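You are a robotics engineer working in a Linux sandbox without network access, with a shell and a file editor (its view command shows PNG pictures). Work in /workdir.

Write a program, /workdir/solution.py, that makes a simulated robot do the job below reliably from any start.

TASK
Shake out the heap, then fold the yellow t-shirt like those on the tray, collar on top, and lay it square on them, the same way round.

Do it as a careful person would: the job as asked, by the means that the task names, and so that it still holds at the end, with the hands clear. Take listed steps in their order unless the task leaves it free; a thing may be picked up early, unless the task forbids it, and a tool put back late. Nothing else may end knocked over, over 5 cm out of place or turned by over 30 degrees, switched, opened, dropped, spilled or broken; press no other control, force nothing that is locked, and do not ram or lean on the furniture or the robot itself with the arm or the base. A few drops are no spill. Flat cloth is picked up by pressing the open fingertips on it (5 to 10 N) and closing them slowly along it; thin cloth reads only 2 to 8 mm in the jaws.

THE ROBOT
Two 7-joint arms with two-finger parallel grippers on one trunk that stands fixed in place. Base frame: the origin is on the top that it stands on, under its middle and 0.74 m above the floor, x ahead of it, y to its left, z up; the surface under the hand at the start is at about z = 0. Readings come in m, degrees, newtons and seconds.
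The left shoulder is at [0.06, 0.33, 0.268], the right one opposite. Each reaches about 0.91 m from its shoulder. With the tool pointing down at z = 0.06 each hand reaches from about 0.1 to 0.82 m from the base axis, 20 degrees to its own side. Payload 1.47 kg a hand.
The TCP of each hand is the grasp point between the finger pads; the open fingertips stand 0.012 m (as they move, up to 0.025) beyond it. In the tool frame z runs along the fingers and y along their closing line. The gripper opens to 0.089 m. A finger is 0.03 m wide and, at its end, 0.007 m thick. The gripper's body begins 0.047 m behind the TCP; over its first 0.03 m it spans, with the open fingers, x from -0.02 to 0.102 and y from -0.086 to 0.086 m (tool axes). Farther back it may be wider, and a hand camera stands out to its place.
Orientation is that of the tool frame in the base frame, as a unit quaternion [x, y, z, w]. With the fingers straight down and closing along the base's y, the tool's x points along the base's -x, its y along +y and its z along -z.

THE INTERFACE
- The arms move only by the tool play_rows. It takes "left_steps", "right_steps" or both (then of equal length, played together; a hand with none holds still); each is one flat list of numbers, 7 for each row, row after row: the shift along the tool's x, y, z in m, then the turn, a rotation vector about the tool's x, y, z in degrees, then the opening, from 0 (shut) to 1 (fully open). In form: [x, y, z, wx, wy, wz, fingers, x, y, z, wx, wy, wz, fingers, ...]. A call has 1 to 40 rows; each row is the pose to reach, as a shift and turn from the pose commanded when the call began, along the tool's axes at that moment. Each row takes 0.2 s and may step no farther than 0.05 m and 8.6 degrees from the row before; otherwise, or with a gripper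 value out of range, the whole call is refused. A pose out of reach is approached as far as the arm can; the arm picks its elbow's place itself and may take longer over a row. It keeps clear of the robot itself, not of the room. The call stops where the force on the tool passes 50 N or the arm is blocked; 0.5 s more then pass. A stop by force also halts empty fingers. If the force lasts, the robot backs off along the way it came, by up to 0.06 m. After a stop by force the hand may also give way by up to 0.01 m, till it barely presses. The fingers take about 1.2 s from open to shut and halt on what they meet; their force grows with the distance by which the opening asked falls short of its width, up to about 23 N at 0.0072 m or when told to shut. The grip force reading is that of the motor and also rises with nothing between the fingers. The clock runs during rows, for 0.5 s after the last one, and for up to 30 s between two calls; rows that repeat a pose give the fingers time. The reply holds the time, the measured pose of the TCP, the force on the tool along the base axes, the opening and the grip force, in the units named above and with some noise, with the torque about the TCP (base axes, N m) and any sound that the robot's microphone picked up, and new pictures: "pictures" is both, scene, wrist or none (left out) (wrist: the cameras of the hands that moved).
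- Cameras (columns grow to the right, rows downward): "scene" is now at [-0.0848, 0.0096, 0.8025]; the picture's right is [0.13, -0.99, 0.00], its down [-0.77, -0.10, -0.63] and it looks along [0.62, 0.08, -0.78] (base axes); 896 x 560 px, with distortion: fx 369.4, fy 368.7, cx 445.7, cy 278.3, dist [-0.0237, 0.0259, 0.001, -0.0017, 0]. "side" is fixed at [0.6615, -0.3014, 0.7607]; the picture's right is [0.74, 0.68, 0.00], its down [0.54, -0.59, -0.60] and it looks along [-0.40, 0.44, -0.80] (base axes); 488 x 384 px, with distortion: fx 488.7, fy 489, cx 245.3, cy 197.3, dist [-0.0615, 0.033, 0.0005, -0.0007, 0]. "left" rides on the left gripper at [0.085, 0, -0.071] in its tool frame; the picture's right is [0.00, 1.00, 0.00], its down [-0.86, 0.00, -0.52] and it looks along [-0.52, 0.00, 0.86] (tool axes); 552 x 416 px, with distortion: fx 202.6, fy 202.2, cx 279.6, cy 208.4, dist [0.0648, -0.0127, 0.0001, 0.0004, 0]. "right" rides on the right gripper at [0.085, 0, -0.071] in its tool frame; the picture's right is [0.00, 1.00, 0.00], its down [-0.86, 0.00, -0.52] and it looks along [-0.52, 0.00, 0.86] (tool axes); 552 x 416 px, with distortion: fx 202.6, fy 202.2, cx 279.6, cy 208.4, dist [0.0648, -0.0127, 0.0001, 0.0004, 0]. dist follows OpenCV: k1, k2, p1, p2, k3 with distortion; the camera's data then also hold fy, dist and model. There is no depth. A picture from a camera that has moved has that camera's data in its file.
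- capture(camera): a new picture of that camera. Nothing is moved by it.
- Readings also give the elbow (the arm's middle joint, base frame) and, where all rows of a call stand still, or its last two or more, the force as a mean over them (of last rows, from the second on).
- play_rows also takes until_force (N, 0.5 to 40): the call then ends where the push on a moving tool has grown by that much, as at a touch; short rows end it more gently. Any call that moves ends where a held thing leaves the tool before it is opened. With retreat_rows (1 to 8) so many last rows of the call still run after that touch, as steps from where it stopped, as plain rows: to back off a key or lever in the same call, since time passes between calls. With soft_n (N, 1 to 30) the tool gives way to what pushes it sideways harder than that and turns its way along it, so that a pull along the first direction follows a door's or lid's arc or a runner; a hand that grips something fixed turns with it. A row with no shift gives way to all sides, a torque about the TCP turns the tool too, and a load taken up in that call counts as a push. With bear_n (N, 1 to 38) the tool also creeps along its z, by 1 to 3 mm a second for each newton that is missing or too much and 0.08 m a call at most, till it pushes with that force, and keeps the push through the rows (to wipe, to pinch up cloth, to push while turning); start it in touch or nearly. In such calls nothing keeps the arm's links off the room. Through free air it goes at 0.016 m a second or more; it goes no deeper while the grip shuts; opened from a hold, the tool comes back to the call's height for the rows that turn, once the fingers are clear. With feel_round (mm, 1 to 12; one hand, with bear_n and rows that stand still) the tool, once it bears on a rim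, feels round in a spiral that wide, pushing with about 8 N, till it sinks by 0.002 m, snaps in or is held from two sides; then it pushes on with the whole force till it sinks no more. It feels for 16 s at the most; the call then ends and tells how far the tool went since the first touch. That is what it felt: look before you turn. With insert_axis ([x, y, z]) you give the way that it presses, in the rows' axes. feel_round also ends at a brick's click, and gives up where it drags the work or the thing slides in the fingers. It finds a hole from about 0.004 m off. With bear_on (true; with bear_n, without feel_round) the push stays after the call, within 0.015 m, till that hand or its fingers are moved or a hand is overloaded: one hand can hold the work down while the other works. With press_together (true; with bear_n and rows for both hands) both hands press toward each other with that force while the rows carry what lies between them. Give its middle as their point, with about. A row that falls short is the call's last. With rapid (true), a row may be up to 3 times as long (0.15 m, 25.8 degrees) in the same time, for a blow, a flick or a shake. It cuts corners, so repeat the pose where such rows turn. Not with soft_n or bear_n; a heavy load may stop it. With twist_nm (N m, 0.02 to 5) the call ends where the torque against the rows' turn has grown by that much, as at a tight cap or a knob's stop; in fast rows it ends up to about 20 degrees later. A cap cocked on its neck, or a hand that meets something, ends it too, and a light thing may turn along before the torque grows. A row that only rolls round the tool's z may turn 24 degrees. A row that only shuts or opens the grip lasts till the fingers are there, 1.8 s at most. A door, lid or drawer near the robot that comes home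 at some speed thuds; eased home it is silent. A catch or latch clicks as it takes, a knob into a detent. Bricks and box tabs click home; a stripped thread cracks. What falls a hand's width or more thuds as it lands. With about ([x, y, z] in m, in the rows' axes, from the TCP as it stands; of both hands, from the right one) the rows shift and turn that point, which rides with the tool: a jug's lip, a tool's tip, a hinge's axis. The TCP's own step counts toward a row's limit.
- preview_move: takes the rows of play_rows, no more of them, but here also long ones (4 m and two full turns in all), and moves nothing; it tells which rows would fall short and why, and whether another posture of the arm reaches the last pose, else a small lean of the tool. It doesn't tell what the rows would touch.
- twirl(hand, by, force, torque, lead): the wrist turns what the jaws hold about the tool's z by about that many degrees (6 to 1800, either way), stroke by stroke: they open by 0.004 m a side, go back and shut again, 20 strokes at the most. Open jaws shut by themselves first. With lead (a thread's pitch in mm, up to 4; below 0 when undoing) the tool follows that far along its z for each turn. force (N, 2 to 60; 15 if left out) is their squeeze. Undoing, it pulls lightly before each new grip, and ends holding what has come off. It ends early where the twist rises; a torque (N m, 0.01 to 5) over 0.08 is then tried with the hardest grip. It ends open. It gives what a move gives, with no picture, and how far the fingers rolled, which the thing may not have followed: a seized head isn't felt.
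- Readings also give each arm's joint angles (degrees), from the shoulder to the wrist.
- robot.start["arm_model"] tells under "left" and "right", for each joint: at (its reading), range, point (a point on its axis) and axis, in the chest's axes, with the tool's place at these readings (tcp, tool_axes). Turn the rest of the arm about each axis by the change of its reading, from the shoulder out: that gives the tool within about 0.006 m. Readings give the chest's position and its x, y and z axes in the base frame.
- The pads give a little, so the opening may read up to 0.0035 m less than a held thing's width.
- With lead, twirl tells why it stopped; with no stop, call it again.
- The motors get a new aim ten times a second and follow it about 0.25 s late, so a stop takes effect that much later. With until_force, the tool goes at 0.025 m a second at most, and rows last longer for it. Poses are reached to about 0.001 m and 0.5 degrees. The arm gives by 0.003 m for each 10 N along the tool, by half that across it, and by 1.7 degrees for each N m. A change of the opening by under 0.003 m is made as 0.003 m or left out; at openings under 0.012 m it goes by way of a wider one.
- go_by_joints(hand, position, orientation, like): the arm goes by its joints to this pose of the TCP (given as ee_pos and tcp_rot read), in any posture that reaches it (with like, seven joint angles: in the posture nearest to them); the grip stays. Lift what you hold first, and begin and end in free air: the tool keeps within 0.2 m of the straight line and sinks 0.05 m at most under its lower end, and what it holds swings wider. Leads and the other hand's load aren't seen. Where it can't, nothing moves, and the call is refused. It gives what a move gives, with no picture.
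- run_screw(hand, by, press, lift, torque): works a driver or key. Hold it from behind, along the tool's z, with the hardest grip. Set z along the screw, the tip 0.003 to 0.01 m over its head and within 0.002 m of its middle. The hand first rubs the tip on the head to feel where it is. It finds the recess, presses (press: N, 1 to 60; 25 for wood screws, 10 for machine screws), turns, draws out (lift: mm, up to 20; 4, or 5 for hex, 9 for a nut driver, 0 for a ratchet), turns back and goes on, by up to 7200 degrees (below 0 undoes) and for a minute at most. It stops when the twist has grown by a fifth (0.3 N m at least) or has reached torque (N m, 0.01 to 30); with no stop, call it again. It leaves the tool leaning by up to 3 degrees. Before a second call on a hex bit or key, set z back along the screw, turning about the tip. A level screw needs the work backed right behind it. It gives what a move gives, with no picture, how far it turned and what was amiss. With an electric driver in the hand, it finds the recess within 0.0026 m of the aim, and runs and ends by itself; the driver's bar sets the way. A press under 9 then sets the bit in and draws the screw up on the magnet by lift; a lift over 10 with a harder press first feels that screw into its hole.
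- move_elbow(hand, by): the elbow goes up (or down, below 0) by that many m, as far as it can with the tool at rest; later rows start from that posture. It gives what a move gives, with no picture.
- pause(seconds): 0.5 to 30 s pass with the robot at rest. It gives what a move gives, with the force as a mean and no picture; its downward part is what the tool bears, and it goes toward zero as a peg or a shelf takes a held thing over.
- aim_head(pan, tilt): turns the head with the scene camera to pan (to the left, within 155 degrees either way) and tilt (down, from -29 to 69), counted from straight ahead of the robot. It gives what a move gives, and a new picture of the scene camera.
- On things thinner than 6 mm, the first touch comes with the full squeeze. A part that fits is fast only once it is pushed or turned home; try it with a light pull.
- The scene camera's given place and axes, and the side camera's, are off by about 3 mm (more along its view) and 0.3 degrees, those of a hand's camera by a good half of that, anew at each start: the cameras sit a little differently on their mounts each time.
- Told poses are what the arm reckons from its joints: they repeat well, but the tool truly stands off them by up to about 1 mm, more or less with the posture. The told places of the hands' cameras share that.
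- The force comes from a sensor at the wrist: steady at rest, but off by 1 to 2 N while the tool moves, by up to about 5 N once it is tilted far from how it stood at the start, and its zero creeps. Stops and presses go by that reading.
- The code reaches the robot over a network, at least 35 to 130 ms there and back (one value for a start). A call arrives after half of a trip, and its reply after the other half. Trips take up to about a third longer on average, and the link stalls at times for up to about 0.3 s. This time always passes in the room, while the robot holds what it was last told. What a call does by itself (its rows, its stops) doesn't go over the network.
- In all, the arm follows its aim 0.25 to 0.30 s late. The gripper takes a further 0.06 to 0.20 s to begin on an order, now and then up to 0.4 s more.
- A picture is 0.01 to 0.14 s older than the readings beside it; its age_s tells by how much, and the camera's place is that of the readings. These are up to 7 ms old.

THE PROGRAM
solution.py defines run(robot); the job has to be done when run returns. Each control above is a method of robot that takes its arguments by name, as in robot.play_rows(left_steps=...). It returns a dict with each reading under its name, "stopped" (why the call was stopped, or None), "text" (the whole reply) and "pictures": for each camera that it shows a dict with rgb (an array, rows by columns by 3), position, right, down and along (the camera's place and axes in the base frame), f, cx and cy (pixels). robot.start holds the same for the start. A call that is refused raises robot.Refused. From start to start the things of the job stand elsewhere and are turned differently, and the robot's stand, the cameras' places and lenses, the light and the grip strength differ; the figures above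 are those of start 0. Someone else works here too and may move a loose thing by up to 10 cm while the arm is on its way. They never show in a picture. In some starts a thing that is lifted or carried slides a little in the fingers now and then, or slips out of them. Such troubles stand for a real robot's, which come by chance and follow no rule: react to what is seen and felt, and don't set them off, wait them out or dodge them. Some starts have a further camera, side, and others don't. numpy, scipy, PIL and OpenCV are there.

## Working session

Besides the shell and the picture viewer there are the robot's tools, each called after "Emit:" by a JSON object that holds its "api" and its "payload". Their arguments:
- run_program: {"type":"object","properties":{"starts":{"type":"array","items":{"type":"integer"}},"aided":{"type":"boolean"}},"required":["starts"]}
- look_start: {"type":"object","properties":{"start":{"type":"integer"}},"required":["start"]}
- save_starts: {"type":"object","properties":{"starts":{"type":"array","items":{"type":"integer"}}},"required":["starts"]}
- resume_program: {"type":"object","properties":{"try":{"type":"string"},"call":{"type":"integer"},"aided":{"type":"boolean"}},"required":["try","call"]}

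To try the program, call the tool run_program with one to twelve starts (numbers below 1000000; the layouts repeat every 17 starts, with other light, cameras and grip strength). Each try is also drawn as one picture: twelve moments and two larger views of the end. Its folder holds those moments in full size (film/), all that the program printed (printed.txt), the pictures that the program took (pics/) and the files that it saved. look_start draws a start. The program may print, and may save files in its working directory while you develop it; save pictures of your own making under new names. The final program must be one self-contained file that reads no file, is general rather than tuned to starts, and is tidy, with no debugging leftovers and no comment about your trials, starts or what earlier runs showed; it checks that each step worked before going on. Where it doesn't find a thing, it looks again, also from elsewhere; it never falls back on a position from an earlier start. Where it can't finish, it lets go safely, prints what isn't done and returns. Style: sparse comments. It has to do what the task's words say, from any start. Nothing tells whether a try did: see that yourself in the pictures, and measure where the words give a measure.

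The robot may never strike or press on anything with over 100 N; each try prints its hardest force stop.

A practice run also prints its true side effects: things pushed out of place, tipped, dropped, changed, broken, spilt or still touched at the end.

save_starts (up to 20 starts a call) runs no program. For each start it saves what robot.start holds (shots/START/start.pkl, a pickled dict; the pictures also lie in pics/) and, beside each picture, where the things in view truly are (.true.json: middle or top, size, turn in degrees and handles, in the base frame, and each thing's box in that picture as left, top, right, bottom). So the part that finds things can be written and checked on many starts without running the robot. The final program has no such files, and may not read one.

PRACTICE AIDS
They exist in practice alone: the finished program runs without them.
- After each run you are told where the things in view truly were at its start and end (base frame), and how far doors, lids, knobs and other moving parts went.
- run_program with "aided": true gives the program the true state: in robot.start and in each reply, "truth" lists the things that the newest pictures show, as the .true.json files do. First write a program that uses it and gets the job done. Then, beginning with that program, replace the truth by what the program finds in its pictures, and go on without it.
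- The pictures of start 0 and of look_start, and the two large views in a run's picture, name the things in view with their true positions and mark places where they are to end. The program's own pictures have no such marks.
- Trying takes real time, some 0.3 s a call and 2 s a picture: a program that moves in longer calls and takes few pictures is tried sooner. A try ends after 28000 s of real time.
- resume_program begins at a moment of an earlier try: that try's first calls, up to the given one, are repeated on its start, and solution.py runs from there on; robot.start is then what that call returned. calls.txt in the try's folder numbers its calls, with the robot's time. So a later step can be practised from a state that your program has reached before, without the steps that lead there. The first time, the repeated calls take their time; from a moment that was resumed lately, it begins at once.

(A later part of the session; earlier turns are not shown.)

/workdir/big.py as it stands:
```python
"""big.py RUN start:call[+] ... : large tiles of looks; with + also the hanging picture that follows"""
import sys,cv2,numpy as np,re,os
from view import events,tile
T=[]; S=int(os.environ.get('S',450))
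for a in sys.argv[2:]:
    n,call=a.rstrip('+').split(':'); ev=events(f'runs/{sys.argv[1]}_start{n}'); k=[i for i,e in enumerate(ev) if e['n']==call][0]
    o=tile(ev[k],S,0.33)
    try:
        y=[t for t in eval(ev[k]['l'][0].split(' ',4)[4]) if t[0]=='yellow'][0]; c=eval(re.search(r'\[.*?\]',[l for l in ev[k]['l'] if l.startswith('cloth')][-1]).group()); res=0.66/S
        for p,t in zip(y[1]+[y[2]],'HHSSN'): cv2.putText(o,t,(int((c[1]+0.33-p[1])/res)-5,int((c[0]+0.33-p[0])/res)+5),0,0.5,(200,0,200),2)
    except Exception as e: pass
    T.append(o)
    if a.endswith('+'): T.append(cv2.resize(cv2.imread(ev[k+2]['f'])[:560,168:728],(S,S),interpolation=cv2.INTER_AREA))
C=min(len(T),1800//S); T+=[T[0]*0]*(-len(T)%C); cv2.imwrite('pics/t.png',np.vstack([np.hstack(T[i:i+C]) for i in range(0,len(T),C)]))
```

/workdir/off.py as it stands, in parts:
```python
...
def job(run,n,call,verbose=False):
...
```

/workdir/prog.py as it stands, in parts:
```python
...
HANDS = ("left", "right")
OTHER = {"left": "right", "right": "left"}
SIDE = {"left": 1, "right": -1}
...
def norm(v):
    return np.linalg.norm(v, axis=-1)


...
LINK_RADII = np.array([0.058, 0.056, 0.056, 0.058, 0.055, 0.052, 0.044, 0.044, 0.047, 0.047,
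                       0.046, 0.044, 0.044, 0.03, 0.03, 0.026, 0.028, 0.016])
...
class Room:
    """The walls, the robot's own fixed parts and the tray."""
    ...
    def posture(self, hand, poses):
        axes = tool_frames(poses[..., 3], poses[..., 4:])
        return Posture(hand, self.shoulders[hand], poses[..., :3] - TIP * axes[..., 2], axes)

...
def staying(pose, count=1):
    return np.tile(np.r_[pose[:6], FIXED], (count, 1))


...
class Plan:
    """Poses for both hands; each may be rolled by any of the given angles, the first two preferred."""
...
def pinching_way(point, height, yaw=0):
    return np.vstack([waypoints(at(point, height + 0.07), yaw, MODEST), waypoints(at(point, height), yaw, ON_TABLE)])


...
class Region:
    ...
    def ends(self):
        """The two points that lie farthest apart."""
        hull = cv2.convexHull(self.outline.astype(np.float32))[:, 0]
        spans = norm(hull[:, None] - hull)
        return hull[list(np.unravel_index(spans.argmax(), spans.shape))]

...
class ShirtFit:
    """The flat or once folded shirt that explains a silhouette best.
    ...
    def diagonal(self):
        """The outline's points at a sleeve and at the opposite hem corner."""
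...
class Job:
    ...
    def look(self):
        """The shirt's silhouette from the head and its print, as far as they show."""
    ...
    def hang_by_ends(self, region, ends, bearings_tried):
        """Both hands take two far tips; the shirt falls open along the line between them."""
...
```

```bash
cd /workdir; for s in 204 207; do f=runs/030_start$s/log.txt; grep -n "^wall\|^edges" $f; for n in $(grep -n "^short" $f | cut -d: -f1); do sed -n "$((n-12)),$((n))p" $f | grep -v "picture\|^cloth\|^oblong" | cut -c1-190; sed -n "$((n+1)),$((n+24))p" $f | grep -i "short\|reach\|row" | cut -c1-300; echo; done; done;  f=runs/030_start205/log.txt; for n in $(grep -n "caught no\|not in the f" $f | cut -d: -f1); do sed -n "$((n-8)),$((n))p" $f | grep -v "picture\|^cloth\|^oblong" | cut -c1-150; echo; done
```

```text
1:wall 0.246 45.25 0.526
6:edges [0.168, -44.75, 0.976] [0.219, -135.25, 0.272]
    l 328.2 [0.285, 0.031, 0.08] [-147, -6, 10] F [0.1, 0.0, 0.4] w 0.0371 [73, 3, -20, 134, 0, 55, -94] 
    r 328.2 [0.154, -0.054, 0.08] [-148, 12, -3] F [0.0, -0.9, 0.3] w 0.0371 [49, -27, 32, 163, 3, 41, -136] 
    r 329.6 [0.154, -0.054, 0.081] [-148, 12, -3] F [0.3, -0.7, 0.2] w 0.0371 [78, -23, 1, 162, -17, 42, -120] 
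    l 330.9 [0.285, 0.031, 0.08] [-147, -6, 10] F [0.2, -0.2, 0.3] w 0.0371 [55, 3, -2, 134, -1, 55, -93] 
  new cloth 0.0
    l 332.1 [0.285, 0.029, 0.011] [-148, 0, 0] F [-0.4, -0.3, 1.4] w 0.0371 [54, 5, -1, 148, 1, 26, -95] 
    r 332.1 [0.158, -0.051, 0.01] [-148, 10, 6] F [0.5, -0.9, 3.5] w 0.0374 [67, -10, 3, 170, -33, 13, -111] 
    l 334.9 [0.287, 0.028, 0.009] [-148, 0, 0] F [-0.5, -1.1, 7.7] w 0.0053 [54, 6, -1, 148, 0, 25, -94] 
    r 334.9 [0.158, -0.049, 0.01] [-148, 10, 7] F [-0.2, -0.9, 6.5] w 0.0084 [66, -10, 3, 170, -34, 12, -110] 
    l 340.4 [0.323, -0.187, 0.435] [-84, 3, -21] F [-0.3, -1.1, -0.2] w 0.0046 [56, 6, 4, 79, 8, 76, -25] 
    r 340.4 [0.335, -0.334, 0.438] [-86, -1, 11] F [-0.1, -0.3, -0.4] w 0.0073 [145, -86, -8, 94, -47, 157, -175] 
short right [-0.071, 0.078, -0.001, -27.299, 4.948, 1.162] t: 340.4

1:wall 0.296 45.5 0.53
6:edges [0.162, -45.0, 0.972] [0.203, -135.0, 0.268]
    r 408.7 [0.494, -0.25, 0.39] [60, 12, 0] F [0.0, 0.1, -0.5] w 0.0888 [11, -16, 1, 106, -2, 78, -48] 
stacked reach [-0.003, -0.002] along 0.009 across 0.007 turn 1.351 flags 0.8072116 [0.8080000281333923, 0.6980000138282776, 0.9440000057220459, 0.21199999749660492]
haul right 1 [0.498, -0.247, 334.692] [0.385, -0.424, 37.467] 0.808 0.738
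  travel 0.1
    r 413.2 [0.667, -0.327, 0.112] [65, -5, 12] F [0.0, 0.1, -0.5] w 0.0147 [-3, 36, -1, 81, 13, 69, -75] 
rim [0.5, -0.25, 334.692] [0.004, -0.001] [0.6340000033378601, -0.035999998450279236, 0.7940000295639038, -0.05000000074505806]
    r 414.7 [0.635, -0.312, 0.023] [65, -16, 8] F [0.0, 0.1, -0.2] w 0.0147 [0, 47, -2, 77, 9, 72, -70] 
    r 416.0 [0.633, -0.313, 0.007] [65, -16, 8] F [-0.7, -0.1, 2.2] w 0.0147 [0, 48, -2, 77, 9, 71, -70] 
    r 417.4 [0.634, -0.314, 0.008] [65, -16, 8] F [0.5, -0.1, 3.9] w 0.0048 [0, 48, -2, 77, 9, 71, -70] 
    r 420.2 [0.588, -0.281, 0.012] [109, -16, -5] F [0.3, 0.1, -0.2] w 0.0000 [4, 40, 4, 92, -7, 66, -98] stopped in row 11 (right hand): the held thing left the tool; the commanded pose is 
short right [0.087, 0.054, 0.006, -378.704, -1.95, 5.465] t: 420.2

    l 179.6 [0.664, 0.363, 0.008] [-140, 9, 8] F [-0.1, 0.2, 0.2] w 0.0497 [-9, 35, 8, 105, -23, 32, -124] 
    r 179.6 [0.251, 0.078, 0.008] [-56, 0, 0] F [0.0, 0.0, 0.3] w 0.0499 [63, 17, 2, 133, -2, 31, 122] 
    l 187.2 [0.666, 0.365, 0.004] [-140, 9, 8] F [-1.0, 2.9, 7.8] w 0.0000 [-9, 36, 8, 105, -23, 32, -123] 
    r 187.2 [0.253, 0.081, 0.005] [-57, 1, 1] F [2.1, 0.9, 7.4] w 0.0043 [63, 17, 2, 133, -1, 29, 123] 
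    l 189.7 [0.666, 0.365, 0.003] [-140, 9, 8] F [0.3, 0.2, 0.6] w 0.0499 [-9, 36, 8, 105, -23, 32, -124] 
    r 189.7 [0.253, 0.082, 0.006] [-57, 0, 1] F [0.3, -0.1, 0.1] w 0.0492 [63, 17, 2, 133, -1, 29, 123] 
    l 190.9 [0.66, 0.358, 0.074] [-139, 18, 15] F [0.3, -0.1, 0.3] w 0.0499 [0, 24, 1, 114, -35, 28, -110] 
    r 190.9 [0.25, 0.077, 0.073] [-56, 0, -1] F [0.2, 0.1, 0.0] w 0.0492 [63, 8, 2, 131, 0, 42, 121] 
setback the fingers caught no cloth

    l 214.7 [0.66, 0.359, 0.007] [-133, 8, 9] F [0.0, 0.4, 0.1] w 0.0499 [-7, 35, 6, 105, -22, 34, -116] 
    r 214.7 [0.258, 0.092, 0.008] [118, 0, 0] F [0.3, 0.0, 0.3] w 0.0492 [62, 19, 3, 129, -2, 32, -53] 
    l 225.9 [0.662, 0.361, 0.004] [-133, 8, 9] F [-1.2, 0.5, 7.0] w 0.0000 [-7, 36, 6, 105, -22, 33, -116] 
    r 225.9 [0.26, 0.094, 0.005] [118, 0, 0] F [1.6, 0.0, 6.8] w 0.0072 [62, 19, 2, 129, -2, 31, -52] 
    l 228.5 [0.662, 0.361, 0.003] [-133, 8, 9] F [-0.1, 0.5, 0.1] w 0.0492 [-7, 36, 6, 105, -22, 33, -116] 
    r 228.5 [0.261, 0.094, 0.005] [118, 0, 0] F [-0.1, -0.3, 0.5] w 0.0504 [62, 19, 2, 129, -2, 31, -52] 
    l 229.6 [0.655, 0.356, 0.076] [-133, 16, 18] F [0.2, 0.1, -0.1] w 0.0492 [3, 24, -1, 113, -36, 32, -102] 
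    r 229.6 [0.258, 0.091, 0.074] [119, 0, 0] F [0.5, -0.2, -0.1] w 0.0504 [61, 10, 4, 128, -1, 42, -54] 
setback the fingers caught no cloth

    l 665.9 [0.671, 0.341, 0.008] [-127, 7, 10] F [0.4, 0.2, -0.1] w 0.0492 [-5, 37, 7, 101, -23, 37, -109] 
    r 665.9 [0.243, 0.097, 0.008] [106, 0, 0] F [-0.2, -0.2, 1.1] w 0.0499 [66, 18, 1, 130, -1, 32, -39] 
    l 672.8 [0.672, 0.343, 0.004] [-127, 7, 10] F [-0.2, 0.4, 1.5] w 0.0000 [-5, 38, 7, 101, -23, 37, -109] stopped in row 5 (left hand): the held thi
    r 672.8 [0.245, 0.099, 0.008] [106, 0, 0] F [0.2, -0.1, 2.8] w 0.0077 [65, 19, 1, 130, -1, 31, -39] stopped in row 5 (left hand): the held thing l
    l 674.4 [0.672, 0.343, 0.004] [-127, 7, 10] F [0.5, 0.1, 0.1] w 0.0497 [-5, 38, 7, 100, -23, 37, -109] 
    r 674.4 [0.245, 0.099, 0.007] [106, 0, 0] F [-0.3, -0.1, 0.9] w 0.0492 [65, 19, 1, 130, -1, 31, -39] 
    l 675.5 [0.669, 0.337, 0.079] [-127, 15, 19] F [0.4, 0.0, 0.6] w 0.0497 [4, 27, 0, 108, -35, 37, -96] 
    r 675.5 [0.243, 0.097, 0.079] [106, 0, 0] F [-0.2, -0.3, 0.3] w 0.0492 [64, 9, 3, 128, 0, 42, -39] 
setback the fingers caught no cloth

  new cloth 0.0
    l 698.5 [0.667, 0.324, 0.008] [-148, 10, 6] F [0.4, -0.1, 0.3] w 0.0497 [-5, 35, 8, 106, -22, 30, -129] 
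    r 698.5 [0.241, 0.096, 0.008] [104, 0, 0] F [-0.4, -0.1, 1.1] w 0.0492 [65, 18, 2, 130, -2, 32, -36] 
    l 701.0 [0.669, 0.325, 0.004] [-148, 11, 7] F [0.1, 0.6, 7.2] w 0.0017 [-5, 36, 8, 106, -23, 30, -129] 
    r 701.0 [0.243, 0.099, 0.007] [104, 1, 0] F [1.3, 0.0, 7.9] w 0.0067 [65, 18, 2, 130, -2, 31, -36] 
    l 706.6 [0.259, 0.375, 0.398] [-101, 0, 0] F [0.0, -0.4, -0.3] w 0.0012 [-10, -48, -1, 122, -1, 106, -112] 
    r 706.6 [0.14, -0.085, 0.399] [152, 0, -1] F [0.0, 0.2, 0.1] w 0.0067 [76, -38, -2, 117, -1, 101, -78] 
setback the cloth is not in the fingers
```

```bash
cd /workdir; cat t_bad.py; ls -t /tmp/bad_* | head -3; for s in 212 220; do f=runs/030_start$s/log.txt; for n in $(grep -n "travel [2-9][0-9][0-9]" $f | cut -d: -f1); do sed -n "$((n-2)),$((n+2))p" $f | cut -c1-130; echo; done; done; grep -h "shake gap" runs/030*/log.txt | awk '{print $3}' | sort -n | tr '\n' ' '
```

```text
import pickle,glob,numpy as np,sys
from prog import *
import prog
sh={'left':np.array([0.06,0.33,0.268]),'right':np.array([0.06,-0.33,0.268])}
def why(room,hand,pose):
    p=room.posture(hand,pose); L,j=p.links,p.joints
    tw=room.depth-L[...,:2]@room.normal
    g={'wall':tw,'rail':np.hypot(np.maximum(tw-RAIL_DEPTH,0),short_of(L[...,2],RAIL_BOTTOM)),'rend':room.right_end-L[...,:2]@room.rightward,'post':segment_distance(L,*HEAD_POST)-0.05,'foot':norm(L-[0.045,0,0.09])-0.045}
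    d={k:strain((v-LINK_RADII).min(),0.04,0.012) for k,v in g.items()}
    d.update(spare=strain(p.spare,0.04,0.012),rad=strain(p.radius,0.12,0.05),j0=strain(abs(j[0]),140,165),j1=strain(j[1],-80,-105),j3=strain(j[3],158,173),j4=strain(abs(j[4]),70,120),j5=strain(j[5],28,12),j6=strain(abs(j[6]),120,150))
    k=max(d,key=d.get); tot=room.arm_strain(hand,p)
    return (k if d[k]>=tot-1e-6 else 'own',round(float(tot),2))
def explain(room,plan):
    out=[]
    for k in range(len(plan.poses['left'])):
        for h in HANDS:
            w=why(room,h,plan.poses[h][k])
            if w[1]>1: out.append((k,h[0],*w))
        g=arm_gap(*[room.posture(h,plan.poses[h][k:k+1]).links for h in HANDS])[0,0]
        if g<0.008: out.append((k,'arms',round(float(g),3)))
    return len(plan.poses['left']),out
if __name__=='__main__':
  seen=set()
  for f in sorted(glob.glob('/tmp/bad_*')):
    fa,d,re,st,go=pickle.load(open(f,'rb')); room=Room(sh,fa,d); room.right_end=re
    p=plan_travel(room,st,go)
    if round(p.cost) in seen or p.feasible: continue
    seen.add(round(p.cost))
    print(round(fa),round(p.cost),{h[0]:(st[h].round(2).tolist(),go[h].round(2).tolist()) for h in go},explain(room,p)[0],explain(room,p)[1][:4])
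/tmp/bad_2.pkl
/tmp/bad_1.pkl
/tmp/bad_0.pkl
    r 431.2 [0.291, -0.058, 0.172] [130, 19, 6] F [-1.1, -1.3, -2.4] w 0.0537 [32, -36, 25, 158, 4, 39, -78] 
    r 432.5 [0.291, -0.058, 0.173] [130, 19, 6] F [-0.2, -0.3, -0.6] w 0.0537 [55, -33, 1, 158, -18, 41, -62] 
  travel 207.2
    l 441.2 [0.284, 0.35, 0.274] [2, 0, 0] F [-0.1, -0.2, 0.3] w 0.0537 [-43, -58, 22, 145, 19, 91, -28] 
    r 441.2 [0.268, -0.346, 0.274] [-2, 0, 0] F [-0.3, 0.1, -0.5] w 0.0537 [9, -56, -8, 147, -7, 89, 7] 

    l 541.3 [0.338, -0.015, 0.18] [179, -10, -1] F [0.8, 1.5, 0.3] w 0.0528 [8, 1, 39, 119, 8, 66, -138] 
    r 541.3 [0.291, -0.058, 0.172] [130, 19, 7] F [-0.6, -1.4, -1.2] w 0.0528 [32, -36, 24, 158, 4, 39, -79] 
  travel 207.2
    l 550.1 [0.284, 0.351, 0.272] [2, 0, 0] F [-0.1, -0.2, 0.2] w 0.0528 [-44, -58, 23, 145, 20, 92, -29] 
    r 550.1 [0.27, -0.346, 0.273] [-1, 0, 0] F [0.0, -0.4, -0.4] w 0.0532 [-14, -56, 6, 147, 5, 88, -9] 

0.014 0.015 0.015 0.015 0.018 0.018 0.019 0.019 0.022 0.022 0.022 0.022 0.023 0.024 0.024 0.025 0.025 0.026 0.028 0.029 0.029 0.029 0.029 0.029 0.031 0.033 0.033 0.033 0.035 0.036 0.037 0.037 0.038 0.04 0.04 0.041 0.042 0.042 0.042 0.042 0.042 0.042 0.043 0.043 0.046 0.046 0.046 0.047 0.047 0.048 0.05 0.065 0.071 0.079 0.088 0.09 0.095 0.099 0.101 0.103 0.105 0.106 0.126 0.146 0.147 0.149 0.164 0.172 0.173 0.173 0.173 0.173 0.174 0.174 0.174 0.175 0.179 
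```

```bash
cd /workdir; S=450 python3 big.py 030 205:65 205:251 205:38+ 220:92 220:123 220:154 220:406
```

```text
(no output)
```

View /workdir/pics/t.png

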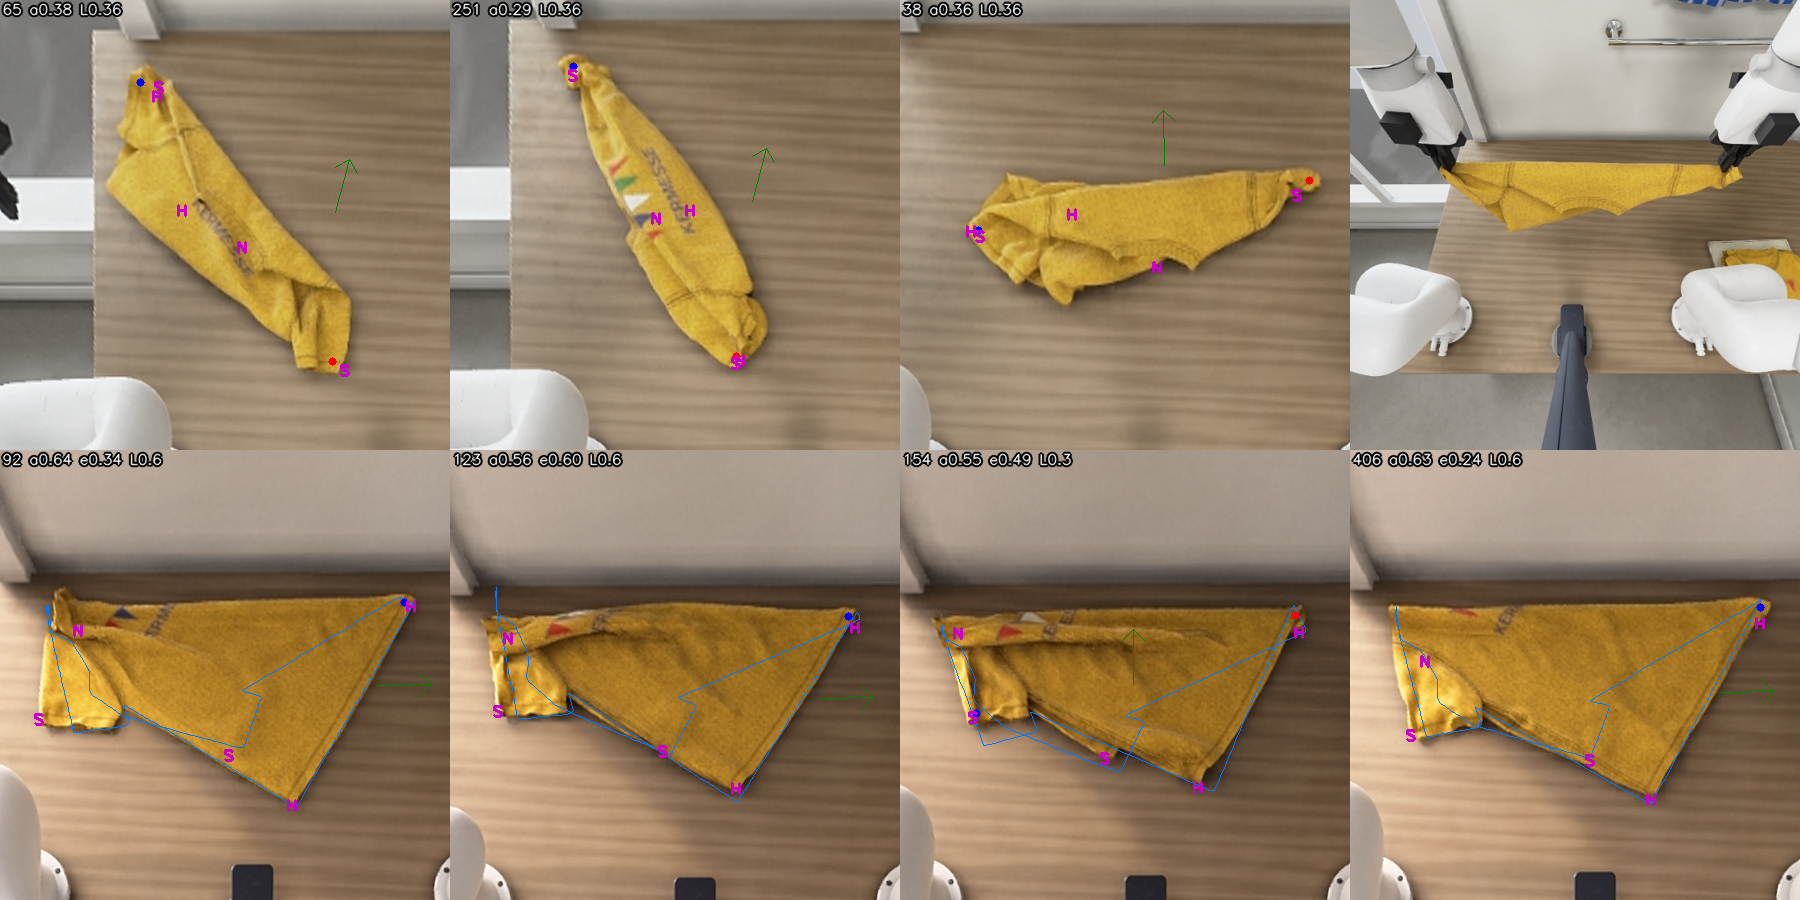

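```bash
cd /workdir; cat > /tmp/t4.py <<'E'
import sys,time; sys.path.insert(0,'/workdir')
from off import *
from t_bad import explain
for n,call in ((220,92),(220,406),(220,61)):
    j,ev=job('030',n,call,False); print(j.room.depth)
    region,b=j.look(); fit=ShirtFit(region,b); ends=fit.diagonal(); print(ends, norm(np.diff(region.ends(),axis=0)))
    points, outward = zip(*map(region.inside_tip, ends))
    for k in (0,1):
        for h in HANDS:
            print(k,h,points[k].round(3),round(outward[k]),[round(Plan(j.room,{h:pinching_way(points[k],0.008,90+outward[k]+a),OTHER[h]:staying(j.arms.rest[OTHER[h]],2)},{h:[0,180]}).cost,1) for a in (0,90,45,-45)])
    t=time.time(); c=j.hang_by_ends(region,ends,[]); print(c and (c.cost,c.place),time.time()-t)
E
python3 /tmp/t4.py; python3 t_bad.py
```

```text
0.53
[[ 0.3125  0.305 ]
 [ 0.4925 -0.24  ]] [0.57398826]
0 left [0.321 0.291] 121 [np.float64(0.7), np.float64(0.7), np.float64(0.7), np.float64(0.7)]
0 right [0.321 0.291] 121 [np.float64(0.2), np.float64(0.2), np.float64(0.2), np.float64(0.2)]
1 left [ 0.484 -0.227] -57 [np.float64(5.8), np.float64(205.6), np.float64(204.1), np.float64(5.6)]
1 right [ 0.484 -0.227] -57 [np.float64(404.1), np.float64(203.1), np.float64(204.5), np.float64(203.8)]
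None 7.890809059143066
0.53
[[ 0.3075  0.265 ]
 [ 0.4925 -0.2625]] [0.56020087]
0 left [0.317 0.252] 128 [np.float64(0.6), np.float64(0.6), np.float64(0.6), np.float64(0.6)]
0 right [0.317 0.252] 128 [np.float64(0.2), np.float64(0.2), np.float64(0.2), np.float64(0.2)]
1 left [ 0.488 -0.247] -73 [np.float64(5.9), np.float64(204.6), np.float64(204.2), np.float64(6.1)]
1 right [ 0.488 -0.247] -73 [np.float64(204.5), np.float64(205.0), np.float64(206.9), np.float64(6.1)]
None 8.235512733459473
0.53
[[ 0.475   0.2775]
 [ 0.1975 -0.1925]] [0.54580784]
0 left [0.472 0.262] 78 [np.float64(204.7), np.float64(203.6), np.float64(5.9), np.float64(205.8)]
0 right [0.472 0.262] 78 [np.float64(5.5), np.float64(203.3), np.float64(6.1), np.float64(202.8)]
1 left [ 0.207 -0.18 ] -127 [np.float64(0.3), np.float64(0.7), np.float64(0.5), np.float64(0.6)]
1 right [ 0.207 -0.18 ] -127 [np.float64(6.1), np.float64(1.3), np.float64(1.6), np.float64(1.7)]
None 9.648587942123413
0 207 {'l': ([0.27, 0.37, 0.28, 10.0, 0.0, 0.0], [0.43, 0.25, 0.08, 271.11, 12.0, 0.23]), 'r': ([0.24, -0.18, 0.27, 0.0, 12.0, 0.0], [0.43, 0.1, 0.08, 271.11, 11.59, 21.01])} 17 [(14, 'r', 'j6', 1.06)]
0 201 {'r': ([0.36, -0.05, 0.11, -14.5, -4.51, -17.43], [0.26, 0.08, 0.33, 80.0, 0.0, 12.0])} 15 [(0, 'r', 'rail', 1.02)]
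0 203 {'r': ([0.43, -0.42, 0.11, -164.75, -4.73, 17.37], [0.27, -0.37, 0.28, -10.0, 0.0, 0.0])} 20 [(0, 'r', 'rail', 1.48)]
```

```bash
cd /workdir; cat late.py | head -30; f=runs/030_start220/log.txt; n=$(grep -n "^stacked" $f | head -1 | cut -d: -f1); sed -n "$((n-24)),$((n+52))p" $f | grep -v "picture\|^cloth\|travel " | cut -c1-140; I=1 python3 late.py 030 220 212
```

```text
"""late.py RUN starts: per start: flat look, halved, hanging, packet (top views in the print's frame)"""
import sys,re,cv2,numpy as np,os
from geo import loadpic
from prog import *
from view import events,tile
S=300
def top(e,h):
    p=loadpic(e['f']); p={x:np.array(v) if isinstance(v,list) else v for x,v in p.items()}
    pl=np.array(eval(re.search(r'bunting (\[.*?\])',[l for l in e['l'] if l.startswith('cloth')][0]).group(1))); cell=0.46/S
    g=(S/2-np.moveaxis(np.indices((S,S)),0,-1))*cell
    o=cv2.remap(p['rgb'],project(p,at(placed(g.reshape(-1,2),pl).reshape(S,S,2),h)),None,cv2.INTER_CUBIC)[...,::-1].copy()
    px=lambda q:(S/2-local(np.array(q),pl)[::-1]/cell).round().astype(int)
    t=e['n']
    for y in [t for t in eval(e['l'][0].split(' ',4)[4]) if t[0]=='yellow']:
        t+=' z%.3f'%y[4]
        for q,c in zip(y[1],'HHSS'): cv2.putText(o,c,px(q)+[-4,4],0,0.4,(200,0,200),1)
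    for l in e['l']:
        if l.startswith('carry'):
            for q in eval(re.search(r'from (\[\[.*?\]\])',l).group(1)): cv2.circle(o,px(q),3,(255,0,0),-1)
    cv2.putText(o,t,(2,14),0,0.5,(0,0,0),3,cv2.LINE_AA); cv2.putText(o,t,(2,14),0,0.5,(255,255,255),1,cv2.LINE_AA); return o
def hang(e): return cv2.resize(cv2.imread(e['f'])[:480,208:688],(S,S),interpolation=cv2.INTER_AREA)
if __name__=='__main__':
    rows=[]
    for n in sys.argv[2:]:
        ev=events(f'runs/{sys.argv[1]}_start{n}'); k=[i for i,e in enumerate(ev) if 'step waist\n' in e['l']][int(os.environ.get('I',-1))]
        T=[tile(ev[k],S,0.33)]; cv2.putText(T[0],n,(2,S-6),0,0.7,(0,0,255),2)
        for i,e in enumerate(ev[k+1:],k+1):
            if 'scene' not in e['f'] and any(l.startswith('cloth') for l in e['l']): T.append(top(e,0.014))
            elif 'scene' in e['f'] and len(e['l'])>1 and e['l'][1].startswith('    '): T.append(hang(e))
        T=T[:6]; rows.append(np.hstack(T+[T[0]*0]*(6-len(T))))
    l 898.4 [0.284, 0.232, 0.011] [-36, 0, -1] F [0.7, 0.1, 3.3] w 0.0372 [15, -19, 12, 174, 10, 24, -20] 
    r 898.4 [0.409, 0.143, 0.012] [-62, -5, 10] F [0.0, 0.1, 4.9] w 0.0381 [55, 34, -5, 104, 22, 39, 96] 
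    l 901.4 [0.285, 0.231, 0.011] [-37, 0, -1] F [0.6, 0.4, 6.7] w 0.0068 [15, -19, 12, 174, 10, 24, -20] 
    r 901.4 [0.408, 0.144, 0.012] [-62, -6, 11] F [-0.7, -0.7, 7.4] w 0.0047 [54, 34, -5, 104, 22, 39, 95] 
    l 907.8 [0.393, -0.153, 0.433] [-89, 21, -11] F [1.4, -0.7, -1.0] w 0.0053 [30, 7, 34, 79, -18, 75, -24] 
    r 907.8 [0.39, -0.31, 0.436] [-115, 20, 14] F [0.3, 0.4, 0.3] w 0.0043 [50, -53, -28, 120, -19, 84, 140] 
    l 913.4 [0.446, -0.151, 0.065] [-89, 12, 0] F [-0.3, -0.4, 1.2] w 0.0053 [35, 34, 23, 98, -31, 47, -15] 
    r 913.4 [0.449, -0.307, 0.065] [-114, 10, 22] F [-1.6, 0.5, 4.3] w 0.0040 [75, -38, -89, 151, -30, 28, 125] 
    l 915.7 [0.446, -0.15, 0.065] [-89, 12, 0] F [1.4, 0.1, 0.9] w 0.0313 [35, 34, 23, 98, -31, 47, -15] 
    r 915.7 [0.449, -0.307, 0.067] [-114, 10, 22] F [1.0, 0.2, 1.2] w 0.0313 [74, -38, -89, 151, -30, 29, 125] 
    l 917.0 [0.445, -0.151, 0.133] [-89, 21, -12] F [1.2, -0.1, -0.4] w 0.0313 [32, 20, 23, 113, -34, 30, -10] 
    r 917.0 [0.447, -0.307, 0.132] [-115, 20, 14] F [0.5, 0.3, 0.5] w 0.0313 [51, -39, -61, 158, -37, 29, 136] 
    r 919.4 [0.446, -0.307, 0.132] [-115, 20, 14] F [0.3, 0.1, 0.8] w 0.0313 [-2, -22, 1, 159, 32, 27, 87] 
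    l 928.2 [0.368, 0.142, 0.207] [-53, 10, 7] F [0.8, -0.1, 0.3] w 0.0313 [21, -26, 16, 142, -6, 59, -14] 
    r 928.2 [0.266, -0.368, 0.279] [-10, 0, 0] F [0.6, 0.2, 0.6] w 0.0313 [6, -56, -10, 146, -8, 90, 10] 
    l 933.3 [0.268, 0.366, 0.281] [10, 0, 0] F [0.7, 0.1, 0.1] w 0.0313 [-2, -55, -5, 146, -4, 89, 6] 
    r 933.3 [0.268, -0.367, 0.281] [-10, 0, 0] F [0.5, 0.3, 0.6] w 0.0313 [6, -56, -9, 146, -8, 90, 11] 
    r 934.5 [0.268, -0.367, 0.281] [-10, 0, 0] F [0.3, 0.2, 0.4] w 0.0313 [-10, -55, 0, 146, 0, 89, 0] 
    r 937.5 [0.299, -0.208, 0.39] [0, 12, 0] F [0.3, 0.2, 0.7] w 0.0887 [-1, -51, 17, 127, 11, 91, 12] 
    r 939.1 [0.299, -0.209, 0.39] [0, 12, 0] F [0.2, 0.0, 0.7] w 0.0887 [34, -47, 0, 127, -7, 90, 33] 
stacked reach [-0.003, 0.011] along 0.003 across -0.018 turn -15.512 flags 0.64105684 [0.8199999928474426, 0.9160000085830688, 0.66699999570
    l 949.0 [0.336, 0.329, 0.26] [-5, 21, -10] F [1.0, -0.5, -0.3] w 0.0372 [5, -65, -11, 160, 0, 63, -7] 
    r 949.0 [0.434, -0.318, 0.129] [-98, 15, 19] F [0.5, 0.0, 0.6] w 0.0375 [16, -22, -24, 156, 21, 34, 74] 
    l 956.6 [0.455, -0.161, 0.13] [-123, 21, 11] F [0.9, -0.3, 0.2] w 0.0372 [48, 35, 16, 84, -36, 66, -46] 
    r 956.6 [0.435, -0.317, 0.129] [-98, 15, 19] F [0.4, 0.3, 1.0] w 0.0375 [16, -22, -24, 156, 21, 34, 74] 
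    l 957.7 [0.456, -0.161, 0.129] [-123, 21, 11] F [0.6, 0.0, 0.2] w 0.0372 [59, 34, 1, 85, -28, 62, -50] 
    r 959.1 [0.435, -0.317, 0.128] [-98, 15, 19] F [0.2, 0.4, 0.7] w 0.0375 [-7, -20, 0, 155, 35, 38, 64] 
    l 960.1 [0.462, -0.152, 0.062] [-123, 13, 20] F [0.4, -0.3, 7.3] w 0.0372 [57, 49, 2, 69, -24, 74, -55] 
    r 960.1 [0.437, -0.308, 0.06] [-98, 3, 24] F [0.1, 0.2, 5.6] w 0.0375 [-6, -1, -2, 146, 38, 42, 59] 
    l 967.2 [0.463, -0.152, 0.062] [-123, 13, 20] F [-1.4, 1.2, 7.3] w 0.0040 [57, 50, 2, 68, -24, 75, -55] 
    r 967.2 [0.438, -0.308, 0.061] [-98, 3, 24] F [0.3, -0.1, 7.1] w 0.0059 [-6, -1, -2, 146, 38, 41, 59] 
    l 971.7 [0.39, -0.15, 0.435] [-114, 22, -10] F [1.2, -0.8, -1.1] w 0.0037 [55, 6, 8, 79, -16, 76, -50] 
    r 971.7 [0.392, -0.308, 0.436] [-89, 20, 13] F [-0.1, 0.5, 0.6] w 0.0047 [-5, -42, -1, 121, 14, 81, 83] 
    l 977.3 [0.445, -0.152, 0.064] [-114, 24, 2] F [-0.9, -0.5, 2.5] w 0.0037 [63, 31, -7, 104, -30, 38, -34] 
    r 977.3 [0.448, -0.311, 0.065] [-89, 12, 21] F [-2.0, 0.8, 4.7] w 0.0047 [2, -5, -8, 152, 44, 31, 46] 
    l 979.3 [0.445, -0.151, 0.064] [-114, 24, 2] F [1.6, -0.5, 1.7] w 0.0316 [63, 31, -7, 104, -30, 38, -34] 
    r 979.3 [0.448, -0.311, 0.065] [-89, 12, 21] F [0.9, -0.3, 2.9] w 0.0304 [2, -5, -8, 152, 44, 31, 46] 
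    l 980.4 [0.445, -0.151, 0.133] [-114, 24, 3] F [1.0, 0.0, -0.1] w 0.0316 [62, 24, -5, 101, -27, 47, -39] 
    r 980.4 [0.446, -0.309, 0.133] [-90, 21, 12] F [0.3, -0.4, 1.2] w 0.0307 [-1, -23, 1, 160, 30, 25, 64] 
    l 989.4 [0.368, 0.179, 0.215] [-57, 10, 6] F [1.0, 0.0, 0.4] w 0.0316 [39, -30, -5, 145, -16, 62, -15] 
    r 989.4 [0.268, -0.366, 0.281] [-10, 0, 0] F [0.5, 0.2, 0.9] w 0.0307 [2, -55, -7, 146, -6, 90, 8] 
    l 994.2 [0.267, 0.366, 0.281] [10, 0, 0] F [0.9, 0.3, 0.3] w 0.0316 [13, -57, -14, 145, -11, 91, 16] 
    r 994.2 [0.267, -0.367, 0.28] [-10, 0, 0] F [0.3, 0.2, 0.7] w 0.0307 [2, -56, -7, 146, -6, 90, 8] 
    l 995.5 [0.267, 0.366, 0.281] [10, 0, 0] F [0.8, 0.2, -0.1] w 0.0316 [-10, -55, 0, 146, 0, 89, 0] 
    r 998.6 [0.299, -0.208, 0.389] [0, 12, 0] F [0.3, 0.3, 0.8] w 0.0887 [10, -49, 12, 127, 5, 90, 19] 
    r 1000.0 [0.299, -0.208, 0.389] [0, 12, 0] F [0.1, 0.1, 0.5] w 0.0887 [34, -47, 0, 127, -7, 90, 33] 
stacked reach [0.007, 0.006] along -0.008 across -0.013 turn -7.469 flags 0.6089661 [0.8389999866485596, 0.5009999871253967, 0.1019999980926
    l 1009.9 [0.353, 0.317, 0.255] [-9, 24, -4] F [0.9, -0.2, 0.0] w 0.0375 [-1, -63, 1, 162, 5, 57, -11] 
    r 1009.9 [0.45, -0.317, 0.13] [-90, 21, 12] F [-0.1, -0.1, 0.7] w 0.0375 [16, -23, -19, 160, 15, 22, 73] 
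    l 1016.8 [0.451, -0.159, 0.129] [-114, 19, 14] F [0.7, -0.3, 0.4] w 0.0375 [43, 39, 24, 80, -40, 73, -36] 
    r 1016.8 [0.451, -0.318, 0.129] [-90, 21, 12] F [0.0, 0.1, 0.7] w 0.0375 [16, -23, -19, 160, 15, 22, 73] 
    l 1018.1 [0.451, -0.159, 0.129] [-114, 19, 14] F [0.8, 0.0, 0.8] w 0.0375 [59, 36, 1, 82, -26, 67, -43] 
    r 1019.4 [0.452, -0.317, 0.129] [-90, 21, 12] F [0.2, 0.0, 0.7] w 0.0375 [-2, -21, 1, 159, 31, 25, 62] 
    l 1020.9 [0.454, -0.15, 0.062] [-115, 10, 22] F [0.0, -0.7, 4.7] w 0.0375 [57, 51, 2, 65, -22, 79, -49] 
    r 1020.9 [0.451, -0.307, 0.061] [-90, 0, 24] F [0.5, 0.0, 6.2] w 0.0375 [-2, 3, -6, 141, 35, 45, 54] 
    l 1027.9 [0.455, -0.15, 0.061] [-115, 10, 22] F [-1.3, 0.9, 7.4] w 0.0056 [57, 52, 3, 64, -22, 79, -49] 
    r 1027.9 [0.45, -0.308, 0.061] [-90, 0, 24] F [-1.0, -0.5, 7.4] w 0.0068 [-3, 3, -6, 141, 35, 46, 54] 
    l 1032.6 [0.388, -0.151, 0.434] [-114, 22, -9] F [1.5, -0.4, -0.8] w 0.0047 [56, 7, 7, 79, -17, 76, -50] 
    r 1032.6 [0.394, -0.305, 0.436] [-89, 21, 12] F [0.2, 0.3, 0.1] w 0.0059 [-1, -41, -3, 121, 11, 80, 85] 
    l 1038.2 [0.447, -0.155, 0.065] [-114, 24, 2] F [0.6, -0.4, 0.7] w 0.0047 [64, 31, -8, 103, -29, 38, -35] 
    r 1038.2 [0.449, -0.306, 0.065] [-89, 11, 21] F [-1.4, 0.4, 3.9] w 0.0056 [12, -5, -16, 152, 44, 30, 46] 
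    l 1039.7 [0.447, -0.154, 0.065] [-114, 24, 2] F [1.7, -0.6, 1.4] w 0.0304 [64, 31, -8, 103, -29, 38, -35] 
    r 1039.7 [0.448, -0.305, 0.064] [-89, 11, 21] F [1.2, 0.3, 2.7] w 0.0316 [12, -5, -16, 152, 44, 30, 46] 
    l 1040.9 [0.446, -0.153, 0.133] [-114, 24, 3] F [0.9, -0.5, 0.2] w 0.0307 [63, 25, -6, 101, -27, 47, -38] 
```

View /workdir/pics/t.png

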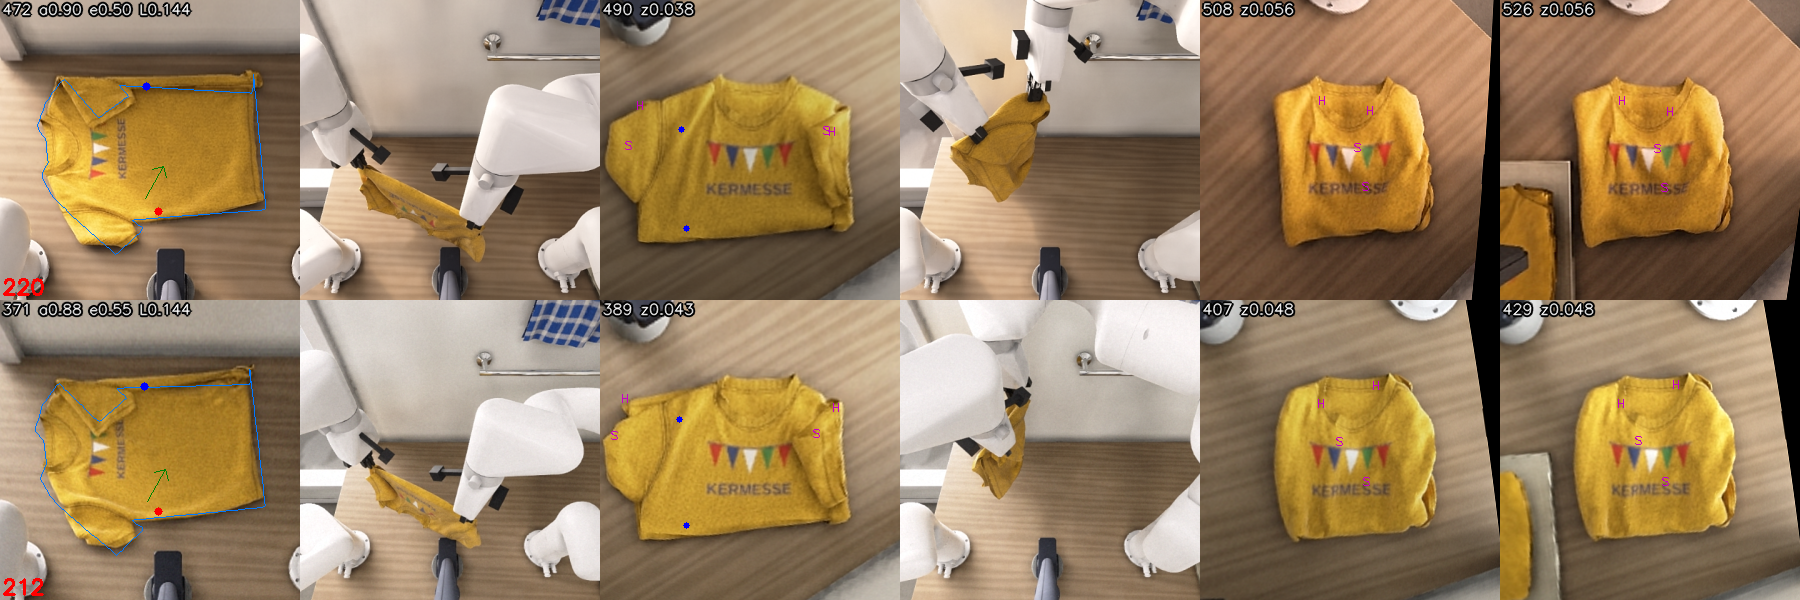

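```bash
cd /workdir; f=runs/030_start212/log.txt; n=$(grep -n "^short" $f | head -1 | cut -d: -f1); sed -n "$((n-16)),$((n-5))p" $f | grep -v "picture\|^cloth" | cut -c1-140; cat > /tmp/t6.py <<'E'
import sys,time; sys.path.insert(0,'/workdir')
from prog import *
sh={h:np.array([0.06,SIDE[h]*0.33,0.268]) for h in HANDS}
r=Room(sh,0.25,0.53); r.right_end=0.856
def gap(l,rr):
    L,R=r.posture('left',l).links,r.posture('right',rr).links
    d=norm(L[...,:,None,:]-R[...,None,:,:])-LINK_RADII[:,None]-LINK_RADII
    return d.reshape(len(l),-1).min(1),[np.unravel_index(x.argmin(),x.shape) for x in d]
for l,rr in (([0.338,-0.014,0.177,177,-9,-3],[0.291,-0.057,0.171,129,19,8]),([0.334,-0.034,0.191,-175,-9,-15],[0.289,-0.05,0.183,130,16,24]),([0.327,-0.046,0.204,-160,6,-35],[0.302,-0.079,0.189,118,-5,35])):
    print(gap(np.array([l]),np.array([rr])))
E
python3 /tmp/t6.py
```

```text
oblong [0.291, 0.133, 161.383] size 0.243 0.228 bulge 0.011 off -0.0 skew 0.011
  travel 2.8
    r 404.9 [0.267, -0.366, 0.281] [-10, 0, 0] F [-0.1, 0.0, -0.7] w 0.0889 [10, -57, -12, 146, -10, 90, 13] 
    r 406.1 [0.266, -0.366, 0.281] [-10, 0, 0] F [-0.6, -0.2, -0.8] w 0.0889 [-9, -55, 0, 146, 0, 89, 0] 
  travel 7.5
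    l 412.9 [0.256, -0.168, 0.33] [-20, 12, 0] F [-0.5, -0.1, 0.2] w 0.0889 [-45, -22, 104, 88, 11, 81, 40] 
    l 415.9 [0.257, -0.168, 0.33] [-20, 12, 0] F [-0.5, -0.2, 0.4] w 0.0889 [71, 8, 3, 88, -12, 81, 56] 
tray [0.312, -0.19, 255.237] [0.9729999899864197, 0.9129999876022339, 0.9710000157356262, 0.6840000152587891] bunting [0.317, -0.189, 257.08
pile [-0.003, -0.002, 0.097]
carry ('right', 'left') from [[0.208, 0.053], [0.357, 0.005]] to [0.402, -0.185, 345.335] travel -0.055 cost 3.004 19.695
  travel 29.7
(array([0.00044479]), [(np.int64(15), np.int64(13))])
(array([0.01238966]), [(np.int64(15), np.int64(13))])
(array([0.02382239]), [(np.int64(15), np.int64(15))])
```

```bash
cd /workdir; python3 -c "
import cv2
a=cv2.imread('runs/030_start207/film.png'); print(a.shape)"; grep -A1 -B1 "^stacked" runs/030_start207/log.txt | grep picture | cut -c1-420
```

```text
(1000, 1280, 3)
  picture right [('yellow', [[0.607, -0.289, 0.054], [0.553, -0.361, 0.051], [0.5, -0.357, 0.067], [0.531, -0.239, 0.05]], [0.614, -0.279, 0.057], 0.26, 0.107, [0.5, -0.257, 0.066], None), ('folded', None, None, None, None, [0.494, -0.255, 0.039], -114.0), ('folded', None, None, None, None, [0.508, -0.253, 0.018], -117.0), ('cream ', None, None, None, None, [0.5, -0.255, 0.006], -115.0)]
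  picture right [('yellow', [[0.468, -0.345, 0.054], [0.508, -0.425, 0.051], [0.482, -0.471, 0.066], [0.389, -0.391, 0.05]], [0.462, -0.333, 0.056], 0.26, 0.107, [0.392, -0.426, 0.066], None), ('folded', None, None, None, None, [0.387, -0.432, 0.039], -50.0), ('folded', None, None, None, None, [0.395, -0.427, 0.018], -53.0), ('cream ', None, None, None, None, [0.39, -0.426, 0.006], -52.0)]
```

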